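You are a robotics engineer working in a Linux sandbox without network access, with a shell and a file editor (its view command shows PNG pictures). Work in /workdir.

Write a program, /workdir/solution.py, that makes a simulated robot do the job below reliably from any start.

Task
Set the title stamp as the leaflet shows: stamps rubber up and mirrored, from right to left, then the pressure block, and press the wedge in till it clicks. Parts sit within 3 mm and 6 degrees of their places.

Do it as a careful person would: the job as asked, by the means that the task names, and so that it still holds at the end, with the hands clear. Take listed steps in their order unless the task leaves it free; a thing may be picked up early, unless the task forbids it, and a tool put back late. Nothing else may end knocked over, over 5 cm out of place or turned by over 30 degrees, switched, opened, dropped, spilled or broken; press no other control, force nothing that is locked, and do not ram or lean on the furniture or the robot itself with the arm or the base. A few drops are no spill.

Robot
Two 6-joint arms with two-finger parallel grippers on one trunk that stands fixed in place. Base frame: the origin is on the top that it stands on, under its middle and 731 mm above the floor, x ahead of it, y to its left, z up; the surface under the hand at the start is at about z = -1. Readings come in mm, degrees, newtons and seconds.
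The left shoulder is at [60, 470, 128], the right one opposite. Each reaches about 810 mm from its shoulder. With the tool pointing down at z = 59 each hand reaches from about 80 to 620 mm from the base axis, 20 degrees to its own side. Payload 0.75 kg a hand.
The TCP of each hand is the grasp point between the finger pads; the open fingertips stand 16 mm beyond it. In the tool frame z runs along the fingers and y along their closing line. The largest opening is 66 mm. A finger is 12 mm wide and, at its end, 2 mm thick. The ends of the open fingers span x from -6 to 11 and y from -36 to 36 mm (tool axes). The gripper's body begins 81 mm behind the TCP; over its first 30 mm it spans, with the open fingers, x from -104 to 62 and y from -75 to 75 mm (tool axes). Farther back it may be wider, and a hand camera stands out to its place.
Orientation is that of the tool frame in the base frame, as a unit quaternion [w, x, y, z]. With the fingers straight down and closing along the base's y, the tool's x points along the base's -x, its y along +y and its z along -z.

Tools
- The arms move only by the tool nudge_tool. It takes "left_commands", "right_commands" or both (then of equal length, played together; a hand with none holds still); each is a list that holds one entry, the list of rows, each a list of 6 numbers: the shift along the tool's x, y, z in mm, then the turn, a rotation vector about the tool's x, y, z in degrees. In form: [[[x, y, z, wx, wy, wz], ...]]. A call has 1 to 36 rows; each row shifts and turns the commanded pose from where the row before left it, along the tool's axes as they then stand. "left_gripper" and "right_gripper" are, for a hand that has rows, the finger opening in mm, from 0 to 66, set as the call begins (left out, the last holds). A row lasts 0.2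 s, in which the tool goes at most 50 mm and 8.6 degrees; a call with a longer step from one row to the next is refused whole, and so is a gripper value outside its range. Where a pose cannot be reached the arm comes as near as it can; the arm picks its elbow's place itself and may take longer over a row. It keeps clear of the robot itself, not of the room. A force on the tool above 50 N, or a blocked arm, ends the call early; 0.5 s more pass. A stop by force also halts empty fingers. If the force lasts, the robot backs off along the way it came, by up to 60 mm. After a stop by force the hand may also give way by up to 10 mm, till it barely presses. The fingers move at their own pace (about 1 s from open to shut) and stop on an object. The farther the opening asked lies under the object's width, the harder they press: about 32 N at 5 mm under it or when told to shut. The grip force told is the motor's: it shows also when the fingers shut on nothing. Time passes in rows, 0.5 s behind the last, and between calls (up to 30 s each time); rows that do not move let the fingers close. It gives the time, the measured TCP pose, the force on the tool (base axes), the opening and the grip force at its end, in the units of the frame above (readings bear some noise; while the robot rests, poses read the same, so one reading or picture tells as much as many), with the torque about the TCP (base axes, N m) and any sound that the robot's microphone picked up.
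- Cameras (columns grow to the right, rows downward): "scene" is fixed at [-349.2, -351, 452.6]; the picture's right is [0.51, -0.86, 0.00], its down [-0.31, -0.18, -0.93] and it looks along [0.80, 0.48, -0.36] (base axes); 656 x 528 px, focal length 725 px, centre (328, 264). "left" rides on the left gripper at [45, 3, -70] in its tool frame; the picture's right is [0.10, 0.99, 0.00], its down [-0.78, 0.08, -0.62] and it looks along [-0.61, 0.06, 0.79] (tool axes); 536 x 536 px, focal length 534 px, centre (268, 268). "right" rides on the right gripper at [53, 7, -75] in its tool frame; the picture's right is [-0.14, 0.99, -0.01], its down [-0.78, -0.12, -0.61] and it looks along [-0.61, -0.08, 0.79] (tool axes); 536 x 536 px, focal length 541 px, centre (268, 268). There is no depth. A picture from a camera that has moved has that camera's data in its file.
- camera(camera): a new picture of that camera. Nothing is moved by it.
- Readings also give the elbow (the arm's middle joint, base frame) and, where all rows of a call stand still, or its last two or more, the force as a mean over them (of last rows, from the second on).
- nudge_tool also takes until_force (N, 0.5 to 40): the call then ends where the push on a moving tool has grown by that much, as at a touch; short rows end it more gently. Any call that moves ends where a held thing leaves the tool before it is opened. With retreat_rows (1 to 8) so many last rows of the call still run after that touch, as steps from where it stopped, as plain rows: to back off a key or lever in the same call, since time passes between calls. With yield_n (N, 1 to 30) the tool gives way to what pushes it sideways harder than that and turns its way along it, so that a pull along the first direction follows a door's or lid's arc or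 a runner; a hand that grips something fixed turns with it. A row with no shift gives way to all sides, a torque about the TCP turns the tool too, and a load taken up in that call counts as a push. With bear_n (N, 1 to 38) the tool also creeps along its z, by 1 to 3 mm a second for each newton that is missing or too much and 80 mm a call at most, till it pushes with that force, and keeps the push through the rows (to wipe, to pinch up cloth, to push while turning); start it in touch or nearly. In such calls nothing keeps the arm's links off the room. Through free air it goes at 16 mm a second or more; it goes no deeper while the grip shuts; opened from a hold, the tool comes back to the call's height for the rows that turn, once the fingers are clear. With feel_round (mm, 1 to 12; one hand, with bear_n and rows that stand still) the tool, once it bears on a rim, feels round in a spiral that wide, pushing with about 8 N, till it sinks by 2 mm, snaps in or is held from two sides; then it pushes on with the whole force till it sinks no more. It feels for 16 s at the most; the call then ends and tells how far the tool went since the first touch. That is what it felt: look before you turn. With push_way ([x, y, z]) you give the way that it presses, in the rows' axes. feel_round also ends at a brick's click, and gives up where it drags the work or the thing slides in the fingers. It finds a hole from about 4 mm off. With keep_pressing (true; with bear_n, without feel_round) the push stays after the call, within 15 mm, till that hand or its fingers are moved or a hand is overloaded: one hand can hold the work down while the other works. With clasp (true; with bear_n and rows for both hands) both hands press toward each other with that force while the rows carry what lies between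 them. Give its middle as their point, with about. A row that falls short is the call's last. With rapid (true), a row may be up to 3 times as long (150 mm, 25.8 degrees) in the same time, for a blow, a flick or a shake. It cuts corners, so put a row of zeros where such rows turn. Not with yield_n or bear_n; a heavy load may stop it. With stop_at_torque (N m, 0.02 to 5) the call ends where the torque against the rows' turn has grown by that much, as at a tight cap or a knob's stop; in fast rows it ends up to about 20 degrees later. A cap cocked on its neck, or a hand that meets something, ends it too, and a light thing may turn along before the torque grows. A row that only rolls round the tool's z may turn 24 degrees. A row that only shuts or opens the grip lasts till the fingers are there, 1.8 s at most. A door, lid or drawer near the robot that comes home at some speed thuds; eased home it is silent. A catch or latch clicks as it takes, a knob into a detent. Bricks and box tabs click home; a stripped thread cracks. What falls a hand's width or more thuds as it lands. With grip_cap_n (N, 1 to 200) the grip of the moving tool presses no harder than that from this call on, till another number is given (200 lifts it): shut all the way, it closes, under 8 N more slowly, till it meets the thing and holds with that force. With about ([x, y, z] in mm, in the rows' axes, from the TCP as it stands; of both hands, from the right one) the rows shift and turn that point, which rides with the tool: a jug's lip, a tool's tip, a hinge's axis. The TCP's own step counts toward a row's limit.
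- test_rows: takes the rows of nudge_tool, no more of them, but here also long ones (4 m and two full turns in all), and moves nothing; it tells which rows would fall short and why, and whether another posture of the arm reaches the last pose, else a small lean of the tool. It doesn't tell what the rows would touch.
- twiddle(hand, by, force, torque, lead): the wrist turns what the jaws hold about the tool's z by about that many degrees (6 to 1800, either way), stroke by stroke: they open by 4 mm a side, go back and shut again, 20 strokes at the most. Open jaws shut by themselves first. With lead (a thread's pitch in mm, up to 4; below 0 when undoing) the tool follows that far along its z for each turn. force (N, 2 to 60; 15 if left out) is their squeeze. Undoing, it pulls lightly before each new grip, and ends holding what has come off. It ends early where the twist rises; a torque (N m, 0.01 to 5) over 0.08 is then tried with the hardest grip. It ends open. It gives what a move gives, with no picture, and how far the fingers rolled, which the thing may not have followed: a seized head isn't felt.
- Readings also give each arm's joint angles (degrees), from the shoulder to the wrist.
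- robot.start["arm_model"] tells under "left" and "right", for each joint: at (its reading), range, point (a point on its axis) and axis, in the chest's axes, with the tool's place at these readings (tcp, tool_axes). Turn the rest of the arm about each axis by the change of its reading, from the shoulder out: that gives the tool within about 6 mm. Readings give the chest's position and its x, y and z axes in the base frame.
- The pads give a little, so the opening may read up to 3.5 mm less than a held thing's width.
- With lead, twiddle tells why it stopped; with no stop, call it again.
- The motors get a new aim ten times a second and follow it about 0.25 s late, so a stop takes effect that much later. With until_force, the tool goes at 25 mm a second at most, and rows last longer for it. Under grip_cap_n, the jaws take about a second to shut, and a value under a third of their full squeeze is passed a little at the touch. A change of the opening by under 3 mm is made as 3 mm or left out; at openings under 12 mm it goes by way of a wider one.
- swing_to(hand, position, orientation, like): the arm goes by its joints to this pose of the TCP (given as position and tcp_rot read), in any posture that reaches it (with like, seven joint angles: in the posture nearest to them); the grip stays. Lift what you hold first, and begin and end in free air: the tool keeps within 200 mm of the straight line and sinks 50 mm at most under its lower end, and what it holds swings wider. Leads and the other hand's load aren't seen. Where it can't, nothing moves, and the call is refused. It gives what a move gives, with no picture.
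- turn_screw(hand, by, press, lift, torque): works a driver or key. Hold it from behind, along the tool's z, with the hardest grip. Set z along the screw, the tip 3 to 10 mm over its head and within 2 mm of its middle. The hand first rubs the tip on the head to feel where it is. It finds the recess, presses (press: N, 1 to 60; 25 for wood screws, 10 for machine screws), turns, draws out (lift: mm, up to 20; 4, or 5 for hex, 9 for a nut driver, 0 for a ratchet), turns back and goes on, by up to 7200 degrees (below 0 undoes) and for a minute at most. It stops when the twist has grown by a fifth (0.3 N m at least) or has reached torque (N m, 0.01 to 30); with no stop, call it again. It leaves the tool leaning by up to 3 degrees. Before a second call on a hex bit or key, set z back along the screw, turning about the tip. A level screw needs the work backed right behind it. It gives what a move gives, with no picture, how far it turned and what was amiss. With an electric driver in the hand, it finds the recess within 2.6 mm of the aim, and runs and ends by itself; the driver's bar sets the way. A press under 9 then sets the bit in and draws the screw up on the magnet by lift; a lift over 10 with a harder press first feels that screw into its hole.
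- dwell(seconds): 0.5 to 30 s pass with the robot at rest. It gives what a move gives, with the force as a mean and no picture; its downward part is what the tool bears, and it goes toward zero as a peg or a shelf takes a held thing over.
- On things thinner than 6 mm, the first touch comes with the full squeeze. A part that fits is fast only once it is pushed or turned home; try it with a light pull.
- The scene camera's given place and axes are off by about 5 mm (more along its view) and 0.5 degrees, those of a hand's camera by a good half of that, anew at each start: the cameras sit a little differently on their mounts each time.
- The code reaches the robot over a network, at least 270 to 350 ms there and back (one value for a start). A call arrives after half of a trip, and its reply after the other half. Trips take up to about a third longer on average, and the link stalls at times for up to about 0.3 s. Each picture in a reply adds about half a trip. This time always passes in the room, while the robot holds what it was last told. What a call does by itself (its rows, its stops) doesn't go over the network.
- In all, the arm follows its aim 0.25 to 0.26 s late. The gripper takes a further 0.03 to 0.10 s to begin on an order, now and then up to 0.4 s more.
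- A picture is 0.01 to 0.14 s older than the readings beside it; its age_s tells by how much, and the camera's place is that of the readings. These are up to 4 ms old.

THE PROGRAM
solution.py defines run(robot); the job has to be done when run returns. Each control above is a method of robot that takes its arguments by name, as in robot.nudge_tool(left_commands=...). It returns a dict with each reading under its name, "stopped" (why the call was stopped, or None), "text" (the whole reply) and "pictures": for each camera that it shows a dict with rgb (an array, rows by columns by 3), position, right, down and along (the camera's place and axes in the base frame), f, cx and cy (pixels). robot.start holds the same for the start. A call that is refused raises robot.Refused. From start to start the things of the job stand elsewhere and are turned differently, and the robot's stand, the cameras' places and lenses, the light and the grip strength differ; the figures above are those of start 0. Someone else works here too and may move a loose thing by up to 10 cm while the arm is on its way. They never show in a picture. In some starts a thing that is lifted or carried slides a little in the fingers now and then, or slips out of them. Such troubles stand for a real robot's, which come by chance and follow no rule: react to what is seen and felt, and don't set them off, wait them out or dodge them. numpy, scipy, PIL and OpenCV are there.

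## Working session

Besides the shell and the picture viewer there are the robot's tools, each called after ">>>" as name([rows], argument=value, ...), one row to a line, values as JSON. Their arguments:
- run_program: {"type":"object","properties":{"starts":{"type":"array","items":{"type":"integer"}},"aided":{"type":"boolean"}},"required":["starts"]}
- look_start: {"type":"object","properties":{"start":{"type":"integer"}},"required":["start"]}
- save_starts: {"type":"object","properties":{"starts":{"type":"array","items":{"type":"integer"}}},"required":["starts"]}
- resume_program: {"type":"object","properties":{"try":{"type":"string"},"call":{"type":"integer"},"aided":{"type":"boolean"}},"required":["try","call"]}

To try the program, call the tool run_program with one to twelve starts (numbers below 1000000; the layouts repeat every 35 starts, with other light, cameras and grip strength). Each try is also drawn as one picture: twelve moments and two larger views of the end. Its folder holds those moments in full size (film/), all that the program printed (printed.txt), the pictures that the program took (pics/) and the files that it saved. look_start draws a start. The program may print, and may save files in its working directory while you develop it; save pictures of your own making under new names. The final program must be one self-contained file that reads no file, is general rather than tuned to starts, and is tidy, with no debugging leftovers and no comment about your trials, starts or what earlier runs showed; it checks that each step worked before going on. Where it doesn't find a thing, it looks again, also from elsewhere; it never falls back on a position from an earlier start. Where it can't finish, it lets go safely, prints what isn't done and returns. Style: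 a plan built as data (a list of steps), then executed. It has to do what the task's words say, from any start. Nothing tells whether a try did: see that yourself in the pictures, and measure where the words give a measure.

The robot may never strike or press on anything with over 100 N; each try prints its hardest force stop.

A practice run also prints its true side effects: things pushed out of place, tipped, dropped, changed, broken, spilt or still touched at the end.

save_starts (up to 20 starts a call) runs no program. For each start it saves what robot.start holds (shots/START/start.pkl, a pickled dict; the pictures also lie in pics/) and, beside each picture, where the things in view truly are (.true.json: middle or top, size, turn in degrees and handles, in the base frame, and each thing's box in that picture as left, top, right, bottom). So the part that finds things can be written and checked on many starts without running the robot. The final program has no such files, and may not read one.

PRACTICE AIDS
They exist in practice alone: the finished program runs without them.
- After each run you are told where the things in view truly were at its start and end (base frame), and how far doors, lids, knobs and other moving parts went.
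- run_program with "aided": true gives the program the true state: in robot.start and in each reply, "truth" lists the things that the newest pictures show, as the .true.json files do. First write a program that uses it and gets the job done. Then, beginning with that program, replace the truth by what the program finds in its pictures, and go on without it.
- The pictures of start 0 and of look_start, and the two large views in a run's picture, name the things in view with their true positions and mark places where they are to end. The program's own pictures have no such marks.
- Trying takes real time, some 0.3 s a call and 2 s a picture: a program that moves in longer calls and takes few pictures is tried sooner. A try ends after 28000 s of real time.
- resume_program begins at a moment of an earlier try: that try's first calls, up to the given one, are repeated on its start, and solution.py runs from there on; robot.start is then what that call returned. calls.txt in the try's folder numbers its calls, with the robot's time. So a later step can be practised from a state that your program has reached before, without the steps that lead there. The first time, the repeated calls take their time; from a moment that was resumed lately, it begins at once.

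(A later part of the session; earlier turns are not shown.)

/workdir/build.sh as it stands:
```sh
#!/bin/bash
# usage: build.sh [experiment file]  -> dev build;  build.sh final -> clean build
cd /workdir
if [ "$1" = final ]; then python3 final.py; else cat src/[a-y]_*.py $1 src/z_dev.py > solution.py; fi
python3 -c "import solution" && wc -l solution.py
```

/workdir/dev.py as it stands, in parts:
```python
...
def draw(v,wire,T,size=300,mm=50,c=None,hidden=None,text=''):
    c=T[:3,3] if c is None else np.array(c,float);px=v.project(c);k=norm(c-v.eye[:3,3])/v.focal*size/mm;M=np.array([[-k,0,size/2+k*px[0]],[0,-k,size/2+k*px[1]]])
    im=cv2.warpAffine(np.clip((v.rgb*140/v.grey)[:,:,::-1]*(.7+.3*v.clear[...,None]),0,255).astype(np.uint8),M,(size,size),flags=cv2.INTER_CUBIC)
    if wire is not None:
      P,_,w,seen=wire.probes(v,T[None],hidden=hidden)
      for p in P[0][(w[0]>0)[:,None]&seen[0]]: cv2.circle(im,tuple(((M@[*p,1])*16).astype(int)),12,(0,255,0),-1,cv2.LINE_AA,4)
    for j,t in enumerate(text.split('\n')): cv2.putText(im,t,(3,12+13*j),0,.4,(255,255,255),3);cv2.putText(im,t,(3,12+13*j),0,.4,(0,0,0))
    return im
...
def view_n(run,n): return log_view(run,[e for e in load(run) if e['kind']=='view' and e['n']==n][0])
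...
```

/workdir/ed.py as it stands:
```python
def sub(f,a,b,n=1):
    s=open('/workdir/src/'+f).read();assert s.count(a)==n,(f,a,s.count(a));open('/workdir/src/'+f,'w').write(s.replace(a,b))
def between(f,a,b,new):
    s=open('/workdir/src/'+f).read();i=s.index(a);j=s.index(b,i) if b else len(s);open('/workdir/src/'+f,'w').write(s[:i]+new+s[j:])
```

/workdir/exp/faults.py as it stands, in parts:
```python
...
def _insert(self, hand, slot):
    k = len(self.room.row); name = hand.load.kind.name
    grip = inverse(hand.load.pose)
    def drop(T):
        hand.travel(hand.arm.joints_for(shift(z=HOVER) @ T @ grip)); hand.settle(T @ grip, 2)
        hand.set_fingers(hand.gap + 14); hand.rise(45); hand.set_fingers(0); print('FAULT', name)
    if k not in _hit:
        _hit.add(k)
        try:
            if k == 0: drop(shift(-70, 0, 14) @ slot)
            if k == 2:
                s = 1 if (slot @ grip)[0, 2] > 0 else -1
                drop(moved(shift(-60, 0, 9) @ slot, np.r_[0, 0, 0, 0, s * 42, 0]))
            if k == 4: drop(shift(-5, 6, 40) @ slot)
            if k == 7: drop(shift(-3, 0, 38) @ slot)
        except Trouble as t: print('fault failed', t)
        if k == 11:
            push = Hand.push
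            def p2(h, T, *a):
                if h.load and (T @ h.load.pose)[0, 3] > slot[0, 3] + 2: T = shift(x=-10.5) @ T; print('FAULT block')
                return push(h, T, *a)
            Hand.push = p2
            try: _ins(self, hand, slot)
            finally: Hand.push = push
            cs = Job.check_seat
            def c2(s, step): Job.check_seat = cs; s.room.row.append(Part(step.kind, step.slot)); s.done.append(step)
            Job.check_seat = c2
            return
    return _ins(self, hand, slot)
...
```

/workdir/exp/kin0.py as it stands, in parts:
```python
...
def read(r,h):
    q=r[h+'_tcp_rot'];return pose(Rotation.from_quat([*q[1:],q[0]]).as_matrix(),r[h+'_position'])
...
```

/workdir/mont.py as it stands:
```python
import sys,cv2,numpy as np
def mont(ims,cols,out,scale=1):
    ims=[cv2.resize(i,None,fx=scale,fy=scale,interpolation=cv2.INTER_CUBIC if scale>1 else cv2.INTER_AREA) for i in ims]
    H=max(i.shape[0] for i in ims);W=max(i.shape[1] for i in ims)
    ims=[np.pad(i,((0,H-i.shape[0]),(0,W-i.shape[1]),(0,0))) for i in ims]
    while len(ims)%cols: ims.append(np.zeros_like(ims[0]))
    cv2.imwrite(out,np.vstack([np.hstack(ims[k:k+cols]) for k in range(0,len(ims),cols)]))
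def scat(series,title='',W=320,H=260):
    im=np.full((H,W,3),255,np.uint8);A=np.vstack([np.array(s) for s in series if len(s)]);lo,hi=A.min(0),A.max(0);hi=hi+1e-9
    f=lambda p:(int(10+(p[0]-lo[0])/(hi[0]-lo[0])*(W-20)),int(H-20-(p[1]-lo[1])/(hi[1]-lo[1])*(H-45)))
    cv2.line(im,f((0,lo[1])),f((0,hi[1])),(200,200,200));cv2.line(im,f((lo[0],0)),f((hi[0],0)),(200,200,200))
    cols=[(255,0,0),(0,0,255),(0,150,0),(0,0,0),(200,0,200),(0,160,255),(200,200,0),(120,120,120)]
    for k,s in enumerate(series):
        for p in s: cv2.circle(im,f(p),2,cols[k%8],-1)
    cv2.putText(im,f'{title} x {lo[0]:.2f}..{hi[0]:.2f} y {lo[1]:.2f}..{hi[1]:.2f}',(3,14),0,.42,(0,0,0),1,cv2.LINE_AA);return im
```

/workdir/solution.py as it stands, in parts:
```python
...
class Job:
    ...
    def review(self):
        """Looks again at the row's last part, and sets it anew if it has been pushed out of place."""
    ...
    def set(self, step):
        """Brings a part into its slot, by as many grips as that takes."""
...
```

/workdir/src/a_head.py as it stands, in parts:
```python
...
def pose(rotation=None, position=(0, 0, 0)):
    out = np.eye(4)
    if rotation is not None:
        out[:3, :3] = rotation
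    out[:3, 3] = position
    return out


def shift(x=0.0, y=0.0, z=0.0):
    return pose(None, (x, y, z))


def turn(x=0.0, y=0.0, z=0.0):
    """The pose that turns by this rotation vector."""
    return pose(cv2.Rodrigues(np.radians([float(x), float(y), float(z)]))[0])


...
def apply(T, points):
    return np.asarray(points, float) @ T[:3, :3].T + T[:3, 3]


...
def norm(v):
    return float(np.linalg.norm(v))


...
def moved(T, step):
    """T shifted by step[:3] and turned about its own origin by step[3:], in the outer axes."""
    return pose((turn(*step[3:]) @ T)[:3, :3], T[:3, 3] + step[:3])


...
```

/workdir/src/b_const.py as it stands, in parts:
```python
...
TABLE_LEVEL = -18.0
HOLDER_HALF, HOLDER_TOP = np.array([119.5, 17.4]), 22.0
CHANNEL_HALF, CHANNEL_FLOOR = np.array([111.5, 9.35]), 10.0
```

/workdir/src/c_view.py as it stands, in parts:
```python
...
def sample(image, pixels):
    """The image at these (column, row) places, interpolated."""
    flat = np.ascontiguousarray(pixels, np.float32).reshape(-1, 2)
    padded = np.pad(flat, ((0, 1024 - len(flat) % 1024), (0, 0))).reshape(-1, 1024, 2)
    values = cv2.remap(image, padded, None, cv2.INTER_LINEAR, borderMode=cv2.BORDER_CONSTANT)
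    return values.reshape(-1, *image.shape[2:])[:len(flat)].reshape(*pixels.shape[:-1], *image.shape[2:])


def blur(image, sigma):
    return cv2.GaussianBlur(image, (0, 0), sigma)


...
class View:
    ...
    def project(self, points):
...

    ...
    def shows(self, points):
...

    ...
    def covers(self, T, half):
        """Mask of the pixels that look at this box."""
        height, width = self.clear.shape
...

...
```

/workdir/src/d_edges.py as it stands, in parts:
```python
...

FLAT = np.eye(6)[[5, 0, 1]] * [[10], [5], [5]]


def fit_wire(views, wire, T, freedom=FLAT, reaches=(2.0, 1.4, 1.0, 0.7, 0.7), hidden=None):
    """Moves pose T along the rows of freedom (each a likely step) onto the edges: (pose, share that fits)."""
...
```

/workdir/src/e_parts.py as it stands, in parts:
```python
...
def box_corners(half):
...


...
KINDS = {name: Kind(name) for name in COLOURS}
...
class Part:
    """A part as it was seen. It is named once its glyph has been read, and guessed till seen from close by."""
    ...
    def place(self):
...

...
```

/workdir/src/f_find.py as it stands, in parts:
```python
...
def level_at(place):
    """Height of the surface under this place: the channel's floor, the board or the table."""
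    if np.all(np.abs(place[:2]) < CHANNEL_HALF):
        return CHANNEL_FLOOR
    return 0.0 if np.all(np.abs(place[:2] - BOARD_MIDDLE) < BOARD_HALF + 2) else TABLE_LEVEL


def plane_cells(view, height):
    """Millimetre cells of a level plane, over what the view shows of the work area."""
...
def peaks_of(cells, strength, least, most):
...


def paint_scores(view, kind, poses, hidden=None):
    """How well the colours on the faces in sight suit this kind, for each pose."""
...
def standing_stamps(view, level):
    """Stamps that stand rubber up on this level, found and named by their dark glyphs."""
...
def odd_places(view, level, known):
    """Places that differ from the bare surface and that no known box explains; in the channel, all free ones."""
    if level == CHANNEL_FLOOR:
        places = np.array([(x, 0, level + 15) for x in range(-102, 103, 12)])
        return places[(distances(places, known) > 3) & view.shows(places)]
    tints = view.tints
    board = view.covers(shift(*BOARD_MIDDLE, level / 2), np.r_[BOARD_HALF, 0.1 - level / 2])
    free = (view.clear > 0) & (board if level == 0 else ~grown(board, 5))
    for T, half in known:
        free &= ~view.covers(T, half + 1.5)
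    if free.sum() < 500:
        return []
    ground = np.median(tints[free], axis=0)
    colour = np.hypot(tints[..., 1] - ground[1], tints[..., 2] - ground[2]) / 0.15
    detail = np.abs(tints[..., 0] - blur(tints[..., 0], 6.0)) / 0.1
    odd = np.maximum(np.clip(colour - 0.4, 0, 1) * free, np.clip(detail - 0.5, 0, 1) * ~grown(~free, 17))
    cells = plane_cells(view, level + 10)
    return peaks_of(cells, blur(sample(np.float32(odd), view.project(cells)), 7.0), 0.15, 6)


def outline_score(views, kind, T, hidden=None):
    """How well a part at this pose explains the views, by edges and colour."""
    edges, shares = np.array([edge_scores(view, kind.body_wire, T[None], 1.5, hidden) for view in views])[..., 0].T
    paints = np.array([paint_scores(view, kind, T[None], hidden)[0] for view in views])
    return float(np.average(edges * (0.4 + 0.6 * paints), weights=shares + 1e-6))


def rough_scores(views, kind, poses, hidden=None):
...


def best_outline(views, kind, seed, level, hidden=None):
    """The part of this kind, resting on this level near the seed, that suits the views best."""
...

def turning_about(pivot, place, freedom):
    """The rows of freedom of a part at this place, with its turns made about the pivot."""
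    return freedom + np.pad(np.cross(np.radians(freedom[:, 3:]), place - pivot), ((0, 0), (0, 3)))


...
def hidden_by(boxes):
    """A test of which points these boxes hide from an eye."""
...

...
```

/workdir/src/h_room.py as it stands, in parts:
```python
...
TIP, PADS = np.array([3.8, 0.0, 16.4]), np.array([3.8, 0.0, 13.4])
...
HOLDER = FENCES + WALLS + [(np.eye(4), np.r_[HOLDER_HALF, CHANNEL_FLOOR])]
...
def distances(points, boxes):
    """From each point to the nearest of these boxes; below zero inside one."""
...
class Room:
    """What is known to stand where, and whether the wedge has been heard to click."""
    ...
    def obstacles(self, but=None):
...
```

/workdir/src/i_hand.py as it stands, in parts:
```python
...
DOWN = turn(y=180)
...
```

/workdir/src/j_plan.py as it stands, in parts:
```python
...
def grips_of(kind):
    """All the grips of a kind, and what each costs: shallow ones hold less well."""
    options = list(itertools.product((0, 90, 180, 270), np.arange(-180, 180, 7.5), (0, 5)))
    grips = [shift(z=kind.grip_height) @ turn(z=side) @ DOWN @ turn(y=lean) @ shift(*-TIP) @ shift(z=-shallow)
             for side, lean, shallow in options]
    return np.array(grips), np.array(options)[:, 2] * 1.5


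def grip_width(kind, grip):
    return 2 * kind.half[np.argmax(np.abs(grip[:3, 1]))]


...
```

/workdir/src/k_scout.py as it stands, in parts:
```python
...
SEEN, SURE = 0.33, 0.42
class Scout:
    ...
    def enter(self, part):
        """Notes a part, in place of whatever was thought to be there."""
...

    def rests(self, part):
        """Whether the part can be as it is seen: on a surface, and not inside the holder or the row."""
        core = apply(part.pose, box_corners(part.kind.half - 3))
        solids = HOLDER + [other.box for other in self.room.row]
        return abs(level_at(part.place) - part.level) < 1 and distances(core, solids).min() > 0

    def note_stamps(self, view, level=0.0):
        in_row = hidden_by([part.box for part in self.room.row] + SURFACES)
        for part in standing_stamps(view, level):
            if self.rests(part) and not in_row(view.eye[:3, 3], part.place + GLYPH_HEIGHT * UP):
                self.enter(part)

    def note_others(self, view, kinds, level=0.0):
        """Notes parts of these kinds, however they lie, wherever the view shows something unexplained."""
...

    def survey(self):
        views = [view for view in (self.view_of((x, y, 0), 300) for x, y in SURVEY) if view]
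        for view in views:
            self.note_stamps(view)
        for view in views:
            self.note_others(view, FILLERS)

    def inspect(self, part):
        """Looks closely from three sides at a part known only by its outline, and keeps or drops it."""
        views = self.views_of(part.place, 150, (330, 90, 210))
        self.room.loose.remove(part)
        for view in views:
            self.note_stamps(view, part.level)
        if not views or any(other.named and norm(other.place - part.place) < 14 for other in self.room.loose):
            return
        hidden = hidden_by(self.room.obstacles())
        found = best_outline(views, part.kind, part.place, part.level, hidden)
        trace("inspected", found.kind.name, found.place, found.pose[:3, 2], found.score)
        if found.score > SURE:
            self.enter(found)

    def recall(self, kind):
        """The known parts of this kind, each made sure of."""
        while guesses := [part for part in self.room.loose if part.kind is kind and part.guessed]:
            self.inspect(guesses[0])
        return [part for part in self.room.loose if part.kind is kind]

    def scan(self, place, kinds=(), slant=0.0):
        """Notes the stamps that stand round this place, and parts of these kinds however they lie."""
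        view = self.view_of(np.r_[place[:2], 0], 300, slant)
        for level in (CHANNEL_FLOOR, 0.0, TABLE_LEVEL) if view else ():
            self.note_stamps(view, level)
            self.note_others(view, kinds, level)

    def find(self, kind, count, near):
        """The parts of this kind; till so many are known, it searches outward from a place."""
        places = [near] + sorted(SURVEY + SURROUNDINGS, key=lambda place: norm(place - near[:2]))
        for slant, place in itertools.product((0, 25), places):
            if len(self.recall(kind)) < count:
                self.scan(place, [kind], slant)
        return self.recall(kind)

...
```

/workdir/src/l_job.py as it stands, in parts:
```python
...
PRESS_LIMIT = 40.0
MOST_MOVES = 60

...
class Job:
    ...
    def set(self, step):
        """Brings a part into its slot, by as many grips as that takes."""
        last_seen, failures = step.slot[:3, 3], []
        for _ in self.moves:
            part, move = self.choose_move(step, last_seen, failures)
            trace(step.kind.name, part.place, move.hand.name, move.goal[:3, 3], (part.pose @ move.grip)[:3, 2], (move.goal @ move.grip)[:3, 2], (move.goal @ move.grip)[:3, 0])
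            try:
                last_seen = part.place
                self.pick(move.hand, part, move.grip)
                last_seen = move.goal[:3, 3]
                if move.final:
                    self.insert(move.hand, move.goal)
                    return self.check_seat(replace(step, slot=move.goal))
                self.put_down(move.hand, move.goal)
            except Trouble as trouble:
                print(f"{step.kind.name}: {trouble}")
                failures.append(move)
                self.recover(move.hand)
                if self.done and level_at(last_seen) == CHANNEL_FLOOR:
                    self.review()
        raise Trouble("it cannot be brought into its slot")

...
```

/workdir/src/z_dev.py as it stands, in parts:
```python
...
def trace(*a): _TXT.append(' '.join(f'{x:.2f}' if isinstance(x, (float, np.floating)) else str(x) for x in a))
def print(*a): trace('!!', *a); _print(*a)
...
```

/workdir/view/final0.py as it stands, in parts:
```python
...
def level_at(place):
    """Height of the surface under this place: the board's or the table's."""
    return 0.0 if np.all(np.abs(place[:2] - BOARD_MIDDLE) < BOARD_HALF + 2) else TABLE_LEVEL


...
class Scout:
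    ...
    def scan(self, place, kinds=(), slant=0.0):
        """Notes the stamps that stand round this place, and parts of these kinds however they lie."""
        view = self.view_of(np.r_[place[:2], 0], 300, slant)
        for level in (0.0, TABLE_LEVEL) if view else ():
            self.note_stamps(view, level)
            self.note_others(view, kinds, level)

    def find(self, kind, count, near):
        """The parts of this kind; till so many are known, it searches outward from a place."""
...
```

View /workdir/view/a.png

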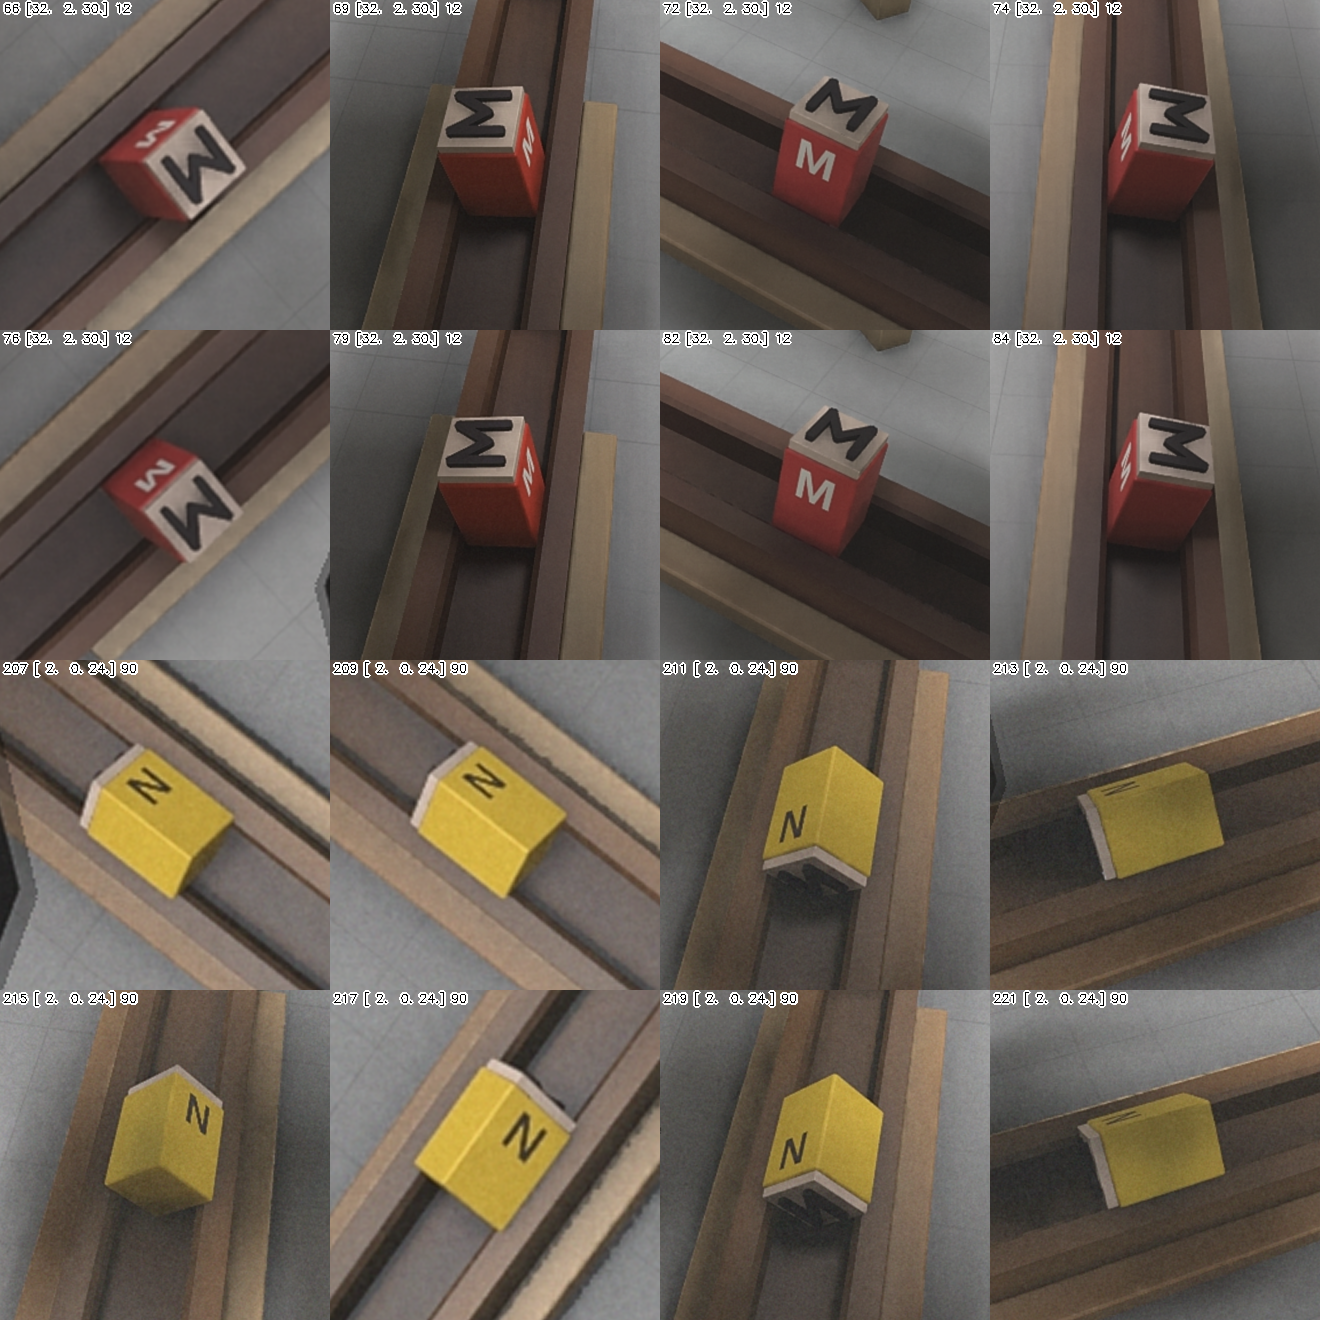

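```bash
cd /workdir && cat > e1.py <<'E'
from ed import *
sub('f_find.py','''the channel's floor, the board or the table."""
    if np.all(np.abs(place[:2]) < CHANNEL_HALF):
        return CHANNEL_FLOOR
''','''the board's or the table's."""
''')
sub('f_find.py','''explains; in the channel, all free ones."""
    if level == CHANNEL_FLOOR:
        places = np.array([(x, 0, level + 15) for x in range(-102, 103, 12)])
        return places[(distances(places, known) > 3) & view.shows(places)]
''','''explains."""
''')
sub('f_find.py','''def outline_score(''','''def places_on_holder(view, kind, known):
    """The place on the holder, if any, that is most of this kind's colour and that no known box explains."""
    likeness = kind.likeness(view.tints) * view.clear
    for T, half in known:
        likeness *= ~view.covers(T, half + 1.5)
    cells = plane_cells(view, HOLDER_TOP + 8)
    strength = blur(sample(np.float32(likeness), view.project(cells)) * (distances(cells, HOLDER) < 12), 6.0)
    return peaks_of(cells, strength, 0.25, 1)


def outline_score(''')
sub('f_find.py','''def turning_about(''','''def tumbled_outline(views, kind, seed, hidden):
    """The part of this kind near the seed, in whatever pose, that suits the views best."""
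    dice, poses = np.random.default_rng(0), [shift(*seed)]
    for millimetres, degrees in ((7, 180), (3, 20), (2, 12), (1, 6)):
        steps = dice.normal(0, np.repeat((millimetres, degrees), 3), (5000, 6))
        poses = np.array([moved(T, step) for T, step in zip(itertools.cycle(poses), steps)])
        paint = np.mean([paint_scores(view, kind, poses) for view in views], axis=0)
        poses = poses[np.argsort(-rough_scores(views, kind, poses) * paint)[:50]]
    fits = [fit_wire(views, kind.body_wire, T @ turn(x=over), TUMBLING, hidden=hidden)[0]
            for T in poses[:8] for over in (0, 180)]
    return max((Part(kind, T, outline_score(views, kind, T, hidden)) for T in fits), key=lambda part: part.score)


def turning_about(''')
sub('d_edges.py','''FLAT = np.eye(6)[[5, 0, 1]] * [[10], [5], [5]]
''','''# How a part can turn and shift: on a level surface, and anyhow.
FLAT = np.eye(6)[[5, 0, 1]] * [[10], [5], [5]]
TUMBLING = np.diag([5.0, 5, 5, 10, 10, 10])
''')
E
python3 e1.py; cat > t33.py <<'E'
from dev import *
ims=[]
for run,k,scans,groups in (('runs/027_start3','M',(66,76),((69,72,74),(79,82,84))),('runs/027_start8','N',(207,209),((211,213,215),(217,219,221)))):
    for n,g in zip(scans,groups):
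        v=view_n(run,n);seed=places_on_holder(v,KINDS[k],[]);print(n,seed,{q:places_on_holder(v,KINDS[q],[]).round()[:,:2].tolist() for q in KINDS if len(places_on_holder(v,KINDS[q],[]))})
        vs=[view_n(run,m) for m in g];t=time.process_time();hid=hidden_by(Room().obstacles())
        p=tumbled_outline(vs,KINDS[k],seed[0],hid);print(p.place,p.pose[:3,2],p.score,time.process_time()-t)
        ims+=[draw(w,p.kind.body_wire,p.pose,220,60,hidden=hid) for w in vs]
        print('neg',[round(tumbled_outline(vs,KINDS[q],seed[0]+[-35,0,0],hid).score,2) for q in ('heart','block','star')])
mont(ims,6,'view/a.png',1)
E
python3 t33.py
```

```text
66 [[38.17 -4.34 30.  ]] {'M': [[38.0, -4.0]], 'O': [[-47.0, 13.0]], 'A': [[-22.0, -5.0]], 'Y': [[121.0, 22.0]], 'star': [[121.0, 22.0]], 'block': [[-41.0, -21.0]]}
[32.34  2.31 30.13] [-0.    0.2   0.98] 0.5308617469514889 3.8629893650000002
neg [0.19, 0.3, 0.22]
76 [[34.31 -5.64 30.  ]] {'M': [[34.0, -6.0]], 'O': [[-50.0, -19.0]], 'A': [[-12.0, -5.0]], 'Y': [[121.0, 20.0]], 'star': [[121.0, 20.0]], 'block': [[-45.0, -23.0]]}
[32.32  2.29 30.06] [-0.01  0.2   0.98] 0.5455577639022211 3.733901993
neg [0.23, 0.26, 0.22]
207 [[ 1.21  3.34 30.  ]] {'O': [[-48.0, 18.0]], 'N': [[1.0, 3.0]], 'A': [[-27.0, 4.0]], 'Y': [[120.0, -21.0]], 'star': [[120.0, -21.0]], 'block': [[-41.0, 18.0]], 'wedge': [[4.0, 1.0]]}
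[ 2.    0.07 24.06] [-1.    0.    0.03] 0.6081991120937063 4.712292214999998
neg [0.16, 0.33, 0.17]
209 [[ 2.12  3.   30.  ]] {'O': [[-50.0, -17.0]], 'N': [[2.0, 3.0]], 'A': [[-27.0, -1.0]], 'Y': [[121.0, -22.0]], 'star': [[121.0, -22.0]], 'block': [[-67.0, -1.0]], 'wedge': [[4.0, 1.0]]}
[ 2.16  0.14 23.66] [-1.   -0.01  0.04] 0.5966632859662352 4.404594598999999
neg [0.17, 0.28, 0.22]
```

View /workdir/view/a.png

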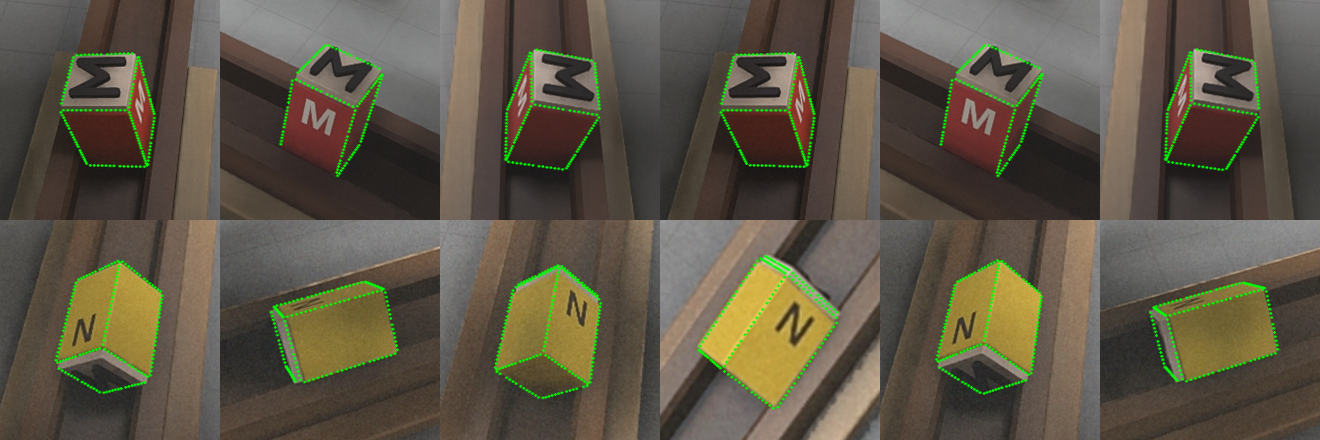

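```bash
cd /workdir && cat > e1.py <<'E'
from ed import *
sub('f_find.py','''    strength = blur(sample(np.float32(likeness), view.project(cells)) * (distances(cells, HOLDER) < 12), 6.0)
    return peaks_of(cells, strength, 0.25, 1)
''','''    over_holder = np.all(np.abs(cells[..., :2]) < HOLDER_HALF, axis=-1)
    return peaks_of(cells, blur(sample(np.float32(likeness), view.project(cells)) * over_holder, 6.0), 0.2, 1)
''')
between('k_scout.py','    def rests(self','    def note_stamps','''    def has_room(self, part):
        """Whether the part can be where it is seen, that is, not inside the holder or the row."""
        core = apply(part.pose, box_corners(part.kind.half - 3))
        return distances(core, HOLDER + [other.box for other in self.room.row]).min() > 0

    def rests(self, part):
        return abs(level_at(part.place) - part.level) < 1 and self.has_room(part)

''')
sub('k_scout.py','''    def survey(self):''','''    def note_on_holder(self, view, kind):
        """Notes where a part of this kind may have fallen on or into the holder."""
        known = [part.box for part in self.room.row + self.room.loose]
        standing = [part.place for part in standing_stamps(view, CHANNEL_FLOOR) if self.has_room(part)]
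        for place in standing or places_on_holder(view, kind, known):
            if distances(place, known) > 3:
                self.enter(Part(kind, shift(*place), 0.0, guessed=True))

    def survey(self):''')
between('k_scout.py','''        self.room.loose.remove(part)''','''    def recall''','''        level = level_at(part.place)
        self.room.loose.remove(part)
        for view in views:
            self.note_stamps(view, level)
        if not views or any(other.named and norm(other.place - part.place) < 14 for other in self.room.loose):
            return
        hidden = hidden_by(self.room.obstacles())
        found = best_outline(views, part.kind, part.place, level, hidden)
        if found.score < SURE or not self.rests(found):
            found = tumbled_outline(views, part.kind, part.place, hidden)
        trace("inspected", found.kind.name, found.place, found.pose[:3, 2], found.score)
        if found.score > SURE and self.has_room(found):
            self.enter(found)

''')
sub('k_scout.py','''        for level in (CHANNEL_FLOOR, 0.0, TABLE_LEVEL) if view else ():
            self.note_stamps(view, level)
            self.note_others(view, kinds, level)
''','''        for level in (0.0, TABLE_LEVEL) if view else ():
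            self.note_stamps(view, level)
            self.note_others(view, kinds, level)
        return view
''')
sub('k_scout.py','''            if len(self.recall(kind)) < count:
                self.scan(place, [kind], slant)
''','''            view = len(self.recall(kind)) < count and self.scan(place, [kind], slant)
            if view and len(self.recall(kind)) < count:
                self.note_on_holder(view, kind)
''')
sub('l_job.py','if self.done and level_at(last_seen) == CHANNEL_FLOOR:','if self.done and np.all(np.abs(last_seen[:2]) < HOLDER_HALF):')
between('j_plan.py','''    """All the grips of a kind''','def grip_width','''    """All the grips of a kind, and what each costs: shallow ones and those by the ends hold less well."""
    holds = [(shift(z=kind.grip_height) @ turn(z=side), 0) for side in (0, 90, 180, 270)]
    holds += [(turn(x=side), 8) for side in (90, 270)]
    options = list(itertools.product(holds, np.arange(-180, 180, 7.5), (0, 5)))
    grips = [hold @ DOWN @ turn(y=lean) @ shift(*-TIP) @ shift(z=-shallow) for (hold, _), lean, shallow in options]
    return np.array(grips), np.array([cost + 1.5 * shallow for (_, cost), _, shallow in options])


''')
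E
python3 e1.py; ./build.sh; (time python3 t16.py | tail -4) 2>&1 | cut -c1-200; sed -i 's/if k == 0: drop(shift(-70, 0, 14) @ slot)/if k == 0: drop(shift(-50, 0, 14) @ slot)/' exp/faults.py; sed -i 's/^MOST_MOVES = 60/MOST_MOVES = 45/' src/l_job.py; ./build.sh exp/faults.py
```

```text
1797 solution.py
31 [334. -80.] M:l0>0 r0>0 h:r0>0 s:r15>15 M:r0>0 b:r0>0 w:r0>0 l38>52  3
32 [336.  82.] M:l0>0 h:r0>0 l0>0 s:l0>0 M:r0>0 l0>0 b:l0>0 w:l37>53  2
33 [252.   5.] M:l8>8 h:r0>0 s:l0>0 M:r8>8 b:l0>0 w:r45>45 l0>0  1
34 [255. -50.] M:l0>0 r0>0 h:r0>0 s:l0>0 M:r0>0 b:r0>0 w:r38>53 l0>0  2

real	1m24.583s
user	2m13.629s
sys	0m26.166s
1829 solution.py
```

>>> run_program(starts=[3,8], aided=true)

```text
start 3: the program ran to its end; ended at 1453 s after 619 calls; force stops 0; side effects: none; picture: runs/028_start3/film.png
truly, at the start (base frame, mm): letter stamp middle [300.0, 221.0, 24.0], turned 139.0 degrees; letter stamp middle [222.0, -253.0, 24.0], turned 50.0 degrees; letter stamp middle [178.0, 143.0, 24.0], turned -173.0 degrees; letter stamp middle [355.0, -316.0, 24.0], turned 163.0 degrees; letter stamp middle [274.0, 296.0, 24.0], turned -91.0 degrees; heart stamp middle [188.0, -110.0, 24.0], turned 36.0 degrees; letter stamp middle [332.0, 139.0, 24.0], turned 61.0 degrees; letter stamp middle [272.0, -307.0, 24.0], turned 177.0 degrees; star stamp middle [438.0, 42.0, 24.0], turned -35.0 degrees; letter stamp middle [294.0, -180.0, 24.0], turned -176.0 degrees; letter stamp middle [158.0, 215.0, 24.0], turned 104.0 degrees; pressure block middle [375.0, -8.0, 23.0], turned 151.0 degrees; locking wedge middle [422.0, -59.0, 15.0], turned 163.0 degrees; spare peg middle [344.0, -245.0, 24.0], turned -98.0 degrees; stamp holder middle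 [278.0, -10.0, 21.0], turned -85.0 degrees; setting board middle [308.0, -7.0, 5.0], turned -85.0 degrees
truly, at the end (base frame, mm): letter stamp middle [274.0, 50.0, 34.0], turned -85.0 degrees; letter stamp middle [285.0, -94.0, 34.0], turned 95.0 degrees; letter stamp middle [284.0, -76.0, 34.0], turned -85.0 degrees; letter stamp middle [282.0, -58.0, 34.0], turned -85.0 degrees; letter stamp middle [281.0, -40.0, 34.0], turned -85.0 degrees; heart stamp middle [279.0, -22.0, 34.0], turned -85.0 degrees; letter stamp middle [278.0, -4.0, 34.0], turned 95.0 degrees; letter stamp middle [277.0, 14.0, 34.0], turned -85.0 degrees; star stamp middle [275.0, 32.0, 34.0], turned -85.0 degrees; letter stamp middle [287.0, -112.0, 34.0], turned -85.0 degrees; letter stamp middle [272.0, 67.0, 34.0], turned -85.0 degrees; pressure block middle [271.0, 83.0, 33.0], turned 95.0 degrees; locking wedge middle [270.0, 96.0, 36.0], turned 95.0 degrees; spare peg middle [228.0, 287.0, 24.0], turned -93.0 degrees; spare peg middle [344.0, -245.0, 24.0], turned -98.0 degrees; pink baby t-shirt middle [356.0, -551.0, 14.0], its own corners (two of the hem, then the upper outer ends) [[406.0, -574.0, -7.0], [349.0, -609.0, -7.0], [311.0, -584.0, -7.0], [429.0, -477.0, -7.0]], the middle of its top edge [328.0, -561.0, 22.0], 28% lying open
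FAULT M
M: it has left the fingers
fault failed a place is beyond the left arm's reach
FAULT H
H: it has left the fingers
FAULT F
F: it has left the fingers
FAULT block
The title is set and the wedge has clicked.
cpu 147 calls 619

start 8: the program ran to its end; ended at 1768 s after 732 calls; force stops 0; side effects: none; picture: runs/028_start8/film.png
truly, at the start (base frame, mm): letter stamp middle [363.0, 341.0, 30.0], turned 172.0 degrees; letter stamp middle [234.0, -156.0, 30.0], turned -17.0 degrees; letter stamp middle [230.0, 282.0, 30.0], turned 33.0 degrees; letter stamp middle [300.0, -168.0, 30.0], turned 14.0 degrees; letter stamp middle [422.0, 414.0, 30.0], turned 143.0 degrees; heart stamp middle [171.0, -18.0, 30.0], turned -167.0 degrees; letter stamp middle [363.0, 286.0, 30.0], turned -139.0 degrees; letter stamp middle [184.0, -204.0, 30.0], turned -98.0 degrees; star stamp middle [408.0, 243.0, 30.0], turned -66.0 degrees; letter stamp middle [351.0, -24.0, 30.0], turned -168.0 degrees; letter stamp middle [297.0, 390.0, 30.0], turned -147.0 degrees; pressure block middle [461.0, 113.0, 28.0], turned -92.0 degrees; locking wedge middle [400.0, 56.0, 20.0], turned -143.0 degrees; spare peg middle [311.0, -121.0, 30.0], turned -111.0 degrees; stamp holder middle [300.0, 123.0, 26.0], turned -98.0 degrees; spare peg middle [318.0, 424.0, 30.0], turned -106.0 degrees
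truly, at the end (base frame, mm): letter stamp middle [309.0, 181.0, 40.0], turned -98.0 degrees; letter stamp middle [288.0, 39.0, 40.0], turned 82.0 degrees; letter stamp middle [291.0, 57.0, 40.0], turned -98.0 degrees; letter stamp middle [293.0, 75.0, 40.0], turned -98.0 degrees; letter stamp middle [296.0, 92.0, 40.0], turned 82.0 degrees; heart stamp middle [299.0, 110.0, 40.0], turned -98.0 degrees; letter stamp middle [301.0, 128.0, 40.0], turned -98.0 degrees; letter stamp middle [304.0, 146.0, 40.0], turned -98.0 degrees; star stamp middle [306.0, 164.0, 40.0], turned -98.0 degrees; letter stamp middle [286.0, 21.0, 40.0], turned -98.0 degrees; letter stamp middle [311.0, 199.0, 40.0], turned -98.0 degrees; pressure block middle [313.0, 215.0, 38.0], turned 82.0 degrees; locking wedge middle [315.0, 228.0, 41.0], turned 82.0 degrees; spare peg middle [318.0, 424.0, 30.0], turned -106.0 degrees; pink baby t-shirt middle [255.0, -422.0, 19.0], its own corners (two of the hem, then the upper outer ends) [[298.0, -455.0, -1.0], [234.0, -477.0, -1.0], [203.0, -444.0, -2.0], [342.0, -367.0, -2.0]], the middle of its top edge [225.0, -425.0, 27.0], 28% lying open; stamp holder middle [300.0, 123.0, 26.0], turned -98.0 degrees
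fault failed a place is beyond the right arm's reach
FAULT N
N: it has left the fingers
FAULT H
H: it has left the fingers
FAULT F
F: it has left the fingers
FAULT block
wedge: the left hand is held up on its way down
wedge: the left hand is held up on its way down
wedge: the left hand is held up on its way down
wedge: it does not go into the holder
block: it does not sit right
The title is set and the wedge has clicked.
cpu 230 calls 732
```

```bash
cd /workdir
./build.sh final; cat final.py; cat src/doc.txt; python3 - <<'E'
import ast,re,collections
s=open('/workdir/solution.py').read();t=ast.parse(s)
words=collections.Counter(re.findall(r'[A-Za-z_]\w*',s))
names=set()
for n in ast.walk(t):
    if isinstance(n,(ast.FunctionDef,ast.ClassDef)): names.add(n.name)
    if isinstance(n,ast.Name) and isinstance(n.ctx,ast.Store): names.add(n.id)
print('once',[n for n in names if words[n]==1])
st={n.attr for n in ast.walk(t) if isinstance(n,ast.Attribute) and isinstance(n.ctx,ast.Store)};ld={n.attr for n in ast.walk(t) if isinstance(n,ast.Attribute) and isinstance(n.ctx,ast.Load)}
print('attrs',st-ld)
for f in ast.walk(t):
    if isinstance(f,ast.FunctionDef):
        S={n.id for n in ast.walk(f) if isinstance(n,ast.Name) and isinstance(n.ctx,ast.Store)}|{a.arg for a in f.args.args};L={n.id for n in ast.walk(f) if isinstance(n,ast.Name) and isinstance(n.ctx,ast.Load)}
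        if S-L-{'_','self'}: print(f.name,S-L-{'_','self'})
E
```

```text
long 926 122
long 935 123
long 1292 122
long 1318 127
long 1319 135
long 1699 122
1742 solution.py
"""builds the clean solution.py"""
import glob,re,ast
s=''.join(open(f).read() for f in sorted(glob.glob('src/[a-y]_*.py')))
s=open('src/doc.txt').read()+s
s=''.join(l for l in s.splitlines(True) if not re.match(r'\s*trace\(',l))
s=re.sub(r'\n+(# -{20,})',r'\n\n\n\1',s)
s=re.sub(r'\n{4,}','\n\n\n',s)
ast.parse(s);assert 'trace' not in s
open('solution.py','w').write(s)
for i,l in enumerate(s.split('\n')):
    if len(l)>120: print('long',i+1,len(l))
"""Sets a title stamp: the stamps as the leaflet shows them, then the pressure block, then the wedge till it clicks.

The hand cameras fix their own poses on the setting board's grid, which also tells how each arm differs from its
readings. Parts are found and measured by fitting their edges to the pictures. The leaflet gives the plan, a list of
steps, and each step is checked by sight or by sound before the next one begins.
"""
once ['run', '__str__']
attrs {'on_grid'}
press {'step'}
check {'step'}
```

```bash
cd /workdir && sed -n 110,209p src/c_view.py; cat src/g_arm.py
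```

```text
def grid_marks(view, margin):
    """Rays to the faint dark lines of the board: (rays, which board axis each one fixes, weight)."""
    bare = bare_board(view, margin)
    if bare is None:
        return None
    light = np.log(view.light + 5)
    ridge = blur(light, 3.0) - blur(light, 0.7)
    bare = ~grown(~bare, 7) & ~grown(np.abs(blur(ridge, 1.0)) > 0.045, 11)
    places = view.on_plane(view.all_pixels()[bare][::11])
    places = places[np.linalg.norm(places - view.eye[:2, 3], axis=1) < 1.9 * view.eye[2, 3] + 60]
    if len(places) < 200:
        return None
    cell = np.clip(np.median(np.hypot(np.linalg.norm(places - view.eye[:2, 3], axis=1), view.eye[2, 3]))
                   / view.focal, 0.3, 0.7)
    spans = [np.arange(low, high, cell) for low, high in zip(places.min(0) - 5, places.max(0) + 5)]
    pixels = view.project(np.stack(np.meshgrid(*spans, [0.0], indexing="ij"), axis=-1)[:, :, 0])
    valid = sample(bare.astype(np.float32), pixels)
    flat = sample(ridge * bare, pixels)
    rays, axes, weights = [], [], []
    length = 32
    for axis in (0, 1):
        lines, seen, where = (np.swapaxes(a, 0, axis) for a in (flat, valid, pixels))
        lines = cv2.GaussianBlur(cv2.blur(np.ascontiguousarray(lines), (length, 1)), (1, 7), 0.9)
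        seen = cv2.blur(np.ascontiguousarray(seen), (length, 7))
        lines, seen, where = (a[:, length // 2::length // 2] for a in (lines, seen, where))
        before, after = np.roll(lines, 1, 0), np.roll(lines, -1, 0)
        depth = lines - np.maximum(np.roll(lines, 4, 0), np.roll(lines, -4, 0))
        if (seen > 0.7).sum() < 100:
            return None
        noise = 1.5 * np.median(np.abs(lines[seen > 0.7])) + 1e-5
        peak = (seen > 0.7) & (lines > before) & (lines >= after) & (depth > 2.2 * noise) & (lines > 1.8 * noise)
        part = 0.5 * (after - before)[peak] / (2 * lines - before - after)[peak]
        spots = where[peak] + part[:, None] * (np.roll(where, -1, 0) - where)[peak]
        rays.append(view.rays(spots))
        axes.append(np.full(len(spots), axis))
        weights.append(np.minimum(depth[peak] / noise - 1.7, 3.0) / 3.0)
    return np.vstack(rays), np.concatenate(axes), np.concatenate(weights)


def settle_on_grid(eye, prior, spread, marks, widths):
    """Least squares of the marks against the nearest grid lines: (pose, support, covariance)."""
    rays, axes, weights = marks
    rows = np.arange(len(axes))
    for width in widths:
        places = meet_plane(eye, rays)
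        miss = (places - BOARD_MIDDLE + GRID / 2)[rows, axes] % GRID - GRID / 2
        reach = np.c_[places, np.zeros(len(rows))] - eye[:3, 3]
        slope = np.eye(3)[axes]
        slope[:, 2] = -reach[rows, axes] / reach[:, 2]
        jacobian = np.c_[slope, np.radians(np.cross(reach, slope))]
        trust = weights * np.exp(-0.5 * (miss / width) ** 2)
        weighted = jacobian.T * trust / width ** 2
        normal = weighted @ jacobian + np.diag(spread ** -2.0)
        eye = moved(eye, np.linalg.solve(normal, step_between(eye, prior) / spread ** 2 - weighted @ miss))
    chance = 2.5 * widths[-1] / GRID
    support = [(trust - chance * weights)[axes == axis].sum() for axis in (0, 1)]
    return eye, np.array(support), np.linalg.inv(normal)


def align_with_grid(view, degrees, margin):
    """Turns view.eye about the vertical, by so much at most, to where the grid's lines show best."""
    eyes = [moved(view.eye, np.r_[0, 0, 0, 0, 0, yaw]) for yaw in range(-degrees, degrees + 1, 4)]
    strengths = []
    for eye in eyes:
        view.eye = eye
        marks = grid_marks(view, margin)
        strengths.append(marks[2].sum() if marks else 0)
    view.eye = eyes[np.argmax(strengths)]


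def fit_grid(view, millimetres, degrees, margin=6):
    """Corrects view.eye, good to about so much, by the grid. Gives the covariance, or None without a grid."""
    marks = grid_marks(view, margin)
    if marks is None or min(np.bincount(marks[1], minlength=2)) < 8:
        return None
    rays, axes, weights = marks
    prior = view.eye

    def steps(limit, step):
        return np.arange(-round(limit / step), round(limit / step) + 1) * step

    guesses = []
    lifts = steps(millimetres, 0.03 * prior[2, 3] if prior[2, 3] < 200 else 6.0)
    for angles in itertools.product(steps(degrees, 2.0), repeat=3):
        offsets = (meet_plane(moved(prior, np.r_[0, 0, 0, angles]), rays) - prior[:2, 3])[np.arange(len(axes)), axes]
        places = np.outer(1 + lifts / prior[2, 3], offsets) + (prior[:2, 3] - BOARD_MIDDLE)[axes]
        waves = np.exp(2j * np.pi * places / GRID) @ (weights[:, None] * np.eye(2)[axes])
        for lift, wave in zip(lifts, waves):
            guesses.append((np.abs(wave).sum(), np.r_[-np.angle(wave) * GRID / (2 * np.pi), lift, angles]))
    guesses.sort(key=lambda guess: -guess[0])
    spread = np.repeat([float(millimetres), degrees], 3)
    fits = [settle_on_grid(moved(prior, step), prior, spread, marks, (3, 2, 2, 1.4, 1.4, 1, 0.7, 0.7, 0.5, 0.5))
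            for step in [np.zeros(6)] + [guess[1] for guess in guesses[:14]]]
    eye, support, covariance = max(
        fits, key=lambda fit: fit[1].sum() - np.sum((step_between(prior, fit[0]) / spread) ** 2))
    if support.min() < 4 or support.sum() < max(14, 0.3 * weights.sum()):
        return None
    view.eye, view.on_grid = eye, True
    return covariance

# ------------------------------------------------------------------ an arm and its errors

JOINT_LOW = np.array([-150, -60, 30, -150, 14, -168.0])
JOINT_HIGH = np.array([150, 63, 160, 150, 119, 168.0])
SLACK = 6.0
STIFFNESS = np.array([3800, 3800, 3800, 800, 800, 800.0])  # N mm a degree
ELBOW_OUTWARD = 90.0
# Likely errors: the base's pose against the board, the zeros of joints 2 to 6, the camera's pose on the hand.
ERROR_SPREAD = np.array([30, 30, 12, 0.4, 0.4, 8] + [0.6, 0.6, 3, 3, 3] + [2.7] * 3 + [0.25] * 3, float)
READING_NOISE = np.diag([0.15] * 3 + [0.04] * 3) ** 2


def read_tool(reply, hand):
    w, x, y, z = reply[hand + "_tcp_rot"]
    return pose(Rotation.from_quat([x, y, z, w]).as_matrix(), reply[hand + "_position"])


def about_axis(axis, degrees):
    """Rotation matrices about y (1) or z (2), for any number of angles."""
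    cos, sin = np.cos(np.radians(degrees)), np.sin(np.radians(degrees))
    out = np.zeros(np.shape(degrees) + (3, 3))
    i, j = (axis + 1) % 3, (axis + 2) % 3
    out[..., axis, axis], out[..., i, i], out[..., j, j], out[..., i, j], out[..., j, i] = 1, cos, cos, -sin, sin
    return out


class Arm:
    """Kinematics of one arm, and how it differs from its readings, learnt from where its camera was."""

    def __init__(self, name, start):
        model = start["arm_model"][name]
        shoulder, elbow, wrist = (np.array(model["point"][i]) for i in (1, 3, 5))
        self.shoulder = shoulder + start["chest position"]
        self.upper, self.fore, self.tool = norm(elbow - shoulder), norm(wrist - elbow), norm(model["tcp"] - wrist)
        self.crank = np.degrees(np.arccos((elbow - shoulder)[2] / self.upper)) - model["at"][1]
        self.given_mount = inverse(read_tool(start, name)) @ camera_pose(start["pictures"][name])
        self.rough_base = np.eye(4)
        self.errors = np.zeros(len(ERROR_SPREAD))
        self.sightings = []

    def elbow(self, q):
        upper = about_axis(2, q[..., 0]) @ about_axis(1, q[..., 1] + self.crank)
        return self.shoulder + self.upper * upper[..., 2]

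    def forward(self, q):
        """The tool's pose as the robot reads it at these joint angles."""
        fore = about_axis(2, q[..., 0]) @ about_axis(1, q[..., 1] + q[..., 2])
        out = np.zeros(q.shape[:-1] + (4, 4))
        out[..., :3, :3] = fore @ about_axis(2, q[..., 3]) @ about_axis(1, q[..., 4]) @ about_axis(2, q[..., 5])
        out[..., :3, 3] = self.elbow(q) + self.fore * fore[..., 2] + self.tool * out[..., :3, 2]
        out[..., 3, 3] = 1
        return out

    def backward(self, T):
        """The joint angles for a pose as the robot reads it; beyond its reach the elbow comes out straight."""
        wrist = T[..., :3, 3] - self.tool * T[..., :3, 2] - self.shoulder
        span = np.linalg.norm(wrist, axis=-1)
        bend = np.arccos(np.clip((span ** 2 - self.upper ** 2 - self.fore ** 2) / (2 * self.upper * self.fore), -1, 1))
        rise = np.arctan2(self.fore * np.sin(bend), self.upper + self.fore * np.cos(bend))
        q1 = np.degrees(np.arctan2(wrist[..., 1], wrist[..., 0]))
        q2 = np.degrees(np.arccos(wrist[..., 2] / span) - rise) - self.crank
        q3 = np.degrees(bend) + self.crank
        R = (about_axis(2, q1) @ about_axis(1, q2 + q3)).swapaxes(-1, -2) @ T[..., :3, :3]
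        hand = np.degrees([np.arctan2(R[..., 1, 2], R[..., 0, 2]), np.arccos(np.clip(R[..., 2, 2], -1, 1)),
                           np.arctan2(R[..., 2, 1], -R[..., 2, 0])])
        return np.stack([q1, q2, q3, *hand], axis=-1)

    def leeway(self, q):
        """Degrees left to the nearest limit; below zero the posture is not to be taken."""
        outward = (self.elbow(q)[..., 1] - self.shoulder[1]) * np.sign(self.shoulder[1])
        return np.minimum(np.minimum(q - JOINT_LOW, JOINT_HIGH - q).min(axis=-1), (ELBOW_OUTWARD - outward) / 5)

    def base(self, errors=None):
        return moved(self.rough_base, (self.errors if errors is None else errors)[:6])

    def mount(self, errors=None):
        return moved(self.given_mount, (self.errors if errors is None else errors)[11:])

    def true_tool(self, q, errors=None):
        """Where the tool truly is, in the board's frame."""
        errors = self.errors if errors is None else errors
        return self.base(errors) @ self.forward(q + np.r_[0, errors[6:11]])

    def joints_for(self, T):
        return self.backward(inverse(self.base()) @ T) - np.r_[0, self.errors[6:11]]

    def learn(self, q, eye, covariance):
        """Takes in that the camera was at this pose, and fits the errors to all such sightings."""
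        self.sightings.append((q, eye, np.linalg.cholesky(np.linalg.inv(covariance + READING_NOISE)).T))
        joints, eyes, weights = (np.array(column) for column in zip(*self.sightings))

        def misfit(scaled):
            expected = self.true_tool(joints, scaled * ERROR_SPREAD) @ self.mount(scaled * ERROR_SPREAD)
            turns = Rotation.from_matrix(eyes[:, :3, :3] @ expected[:, :3, :3].swapaxes(1, 2))
            miss = np.c_[eyes[:, :3, 3] - expected[:, :3, 3], turns.as_rotvec(degrees=True)]
            return np.r_[np.einsum("nij,nj->ni", weights, miss).ravel(), scaled]

        self.errors = ERROR_SPREAD * least_squares(misfit, self.errors / ERROR_SPREAD, loss="soft_l1", f_scale=2).x

    def loads(self, q):
        """A measure of the weight that each joint bears."""
        near = q + np.vstack([np.zeros(6), np.eye(6)])
        T = self.forward(near)
        height = 0.09 * self.elbow(near)[:, 2] + 0.11 * (T[:, 2, 3] - 0.7 * self.tool * T[:, 2, 2])
        return height[0] - height[1:]

    def strain(self, q):
        """Degrees by which each joint's command has to lead for the fingertips to push straight down with 1 N."""
        height = spread_over(self.true_tool(q + np.vstack([np.zeros(6), np.eye(6)])), TIP[None])[:, 0, 2]
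        return np.degrees(height[0] - height[1:]) / STIFFNESS


class Lag:
    """Degrees by which each joint trails its command, from weight and friction; learnt by a Kalman filter."""

    def __init__(self, arm):
        self.arm = arm
        self.way = np.zeros(6)
        self.gains = np.array([[0, 0, 0.17, 0], [0.7, -0.88, 0.38, 0.37], [-0.1, 0, 0.45, 0],
                               [0, -8, 0.2, 0], [0, -8, 0.2, 0], [0, 0, 0.2, 0]])
        self.covariance = np.array([np.diag([0.3, load, 0.15, 0.15]) ** 2 for load in (0, 0.4, 0.4, 3, 3, 0)])

    def terms(self, q):
        loads = self.arm.loads(q)
        return np.stack([np.ones(6), loads, self.way, self.way * np.abs(loads)], axis=-1)

    def command(self, before, after):
        self.way = np.clip(self.way + (after - before) / 0.03, -1, 1)
        return after + (self.gains * self.terms(after)).sum(axis=1)

    def learn(self, command, q):
        terms = self.terms(q)
        self.covariance[:, 0, 0] += 0.04 ** 2
        pull = np.einsum("jab,jb->ja", self.covariance, terms)
        gain = pull / ((pull * terms).sum(axis=1, keepdims=True) + 0.1 ** 2)
        self.gains += gain * np.clip(command - q - (self.gains * terms).sum(axis=1), -1, 1)[:, None]
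        self.covariance -= gain[:, :, None] * pull[:, None, :]
```

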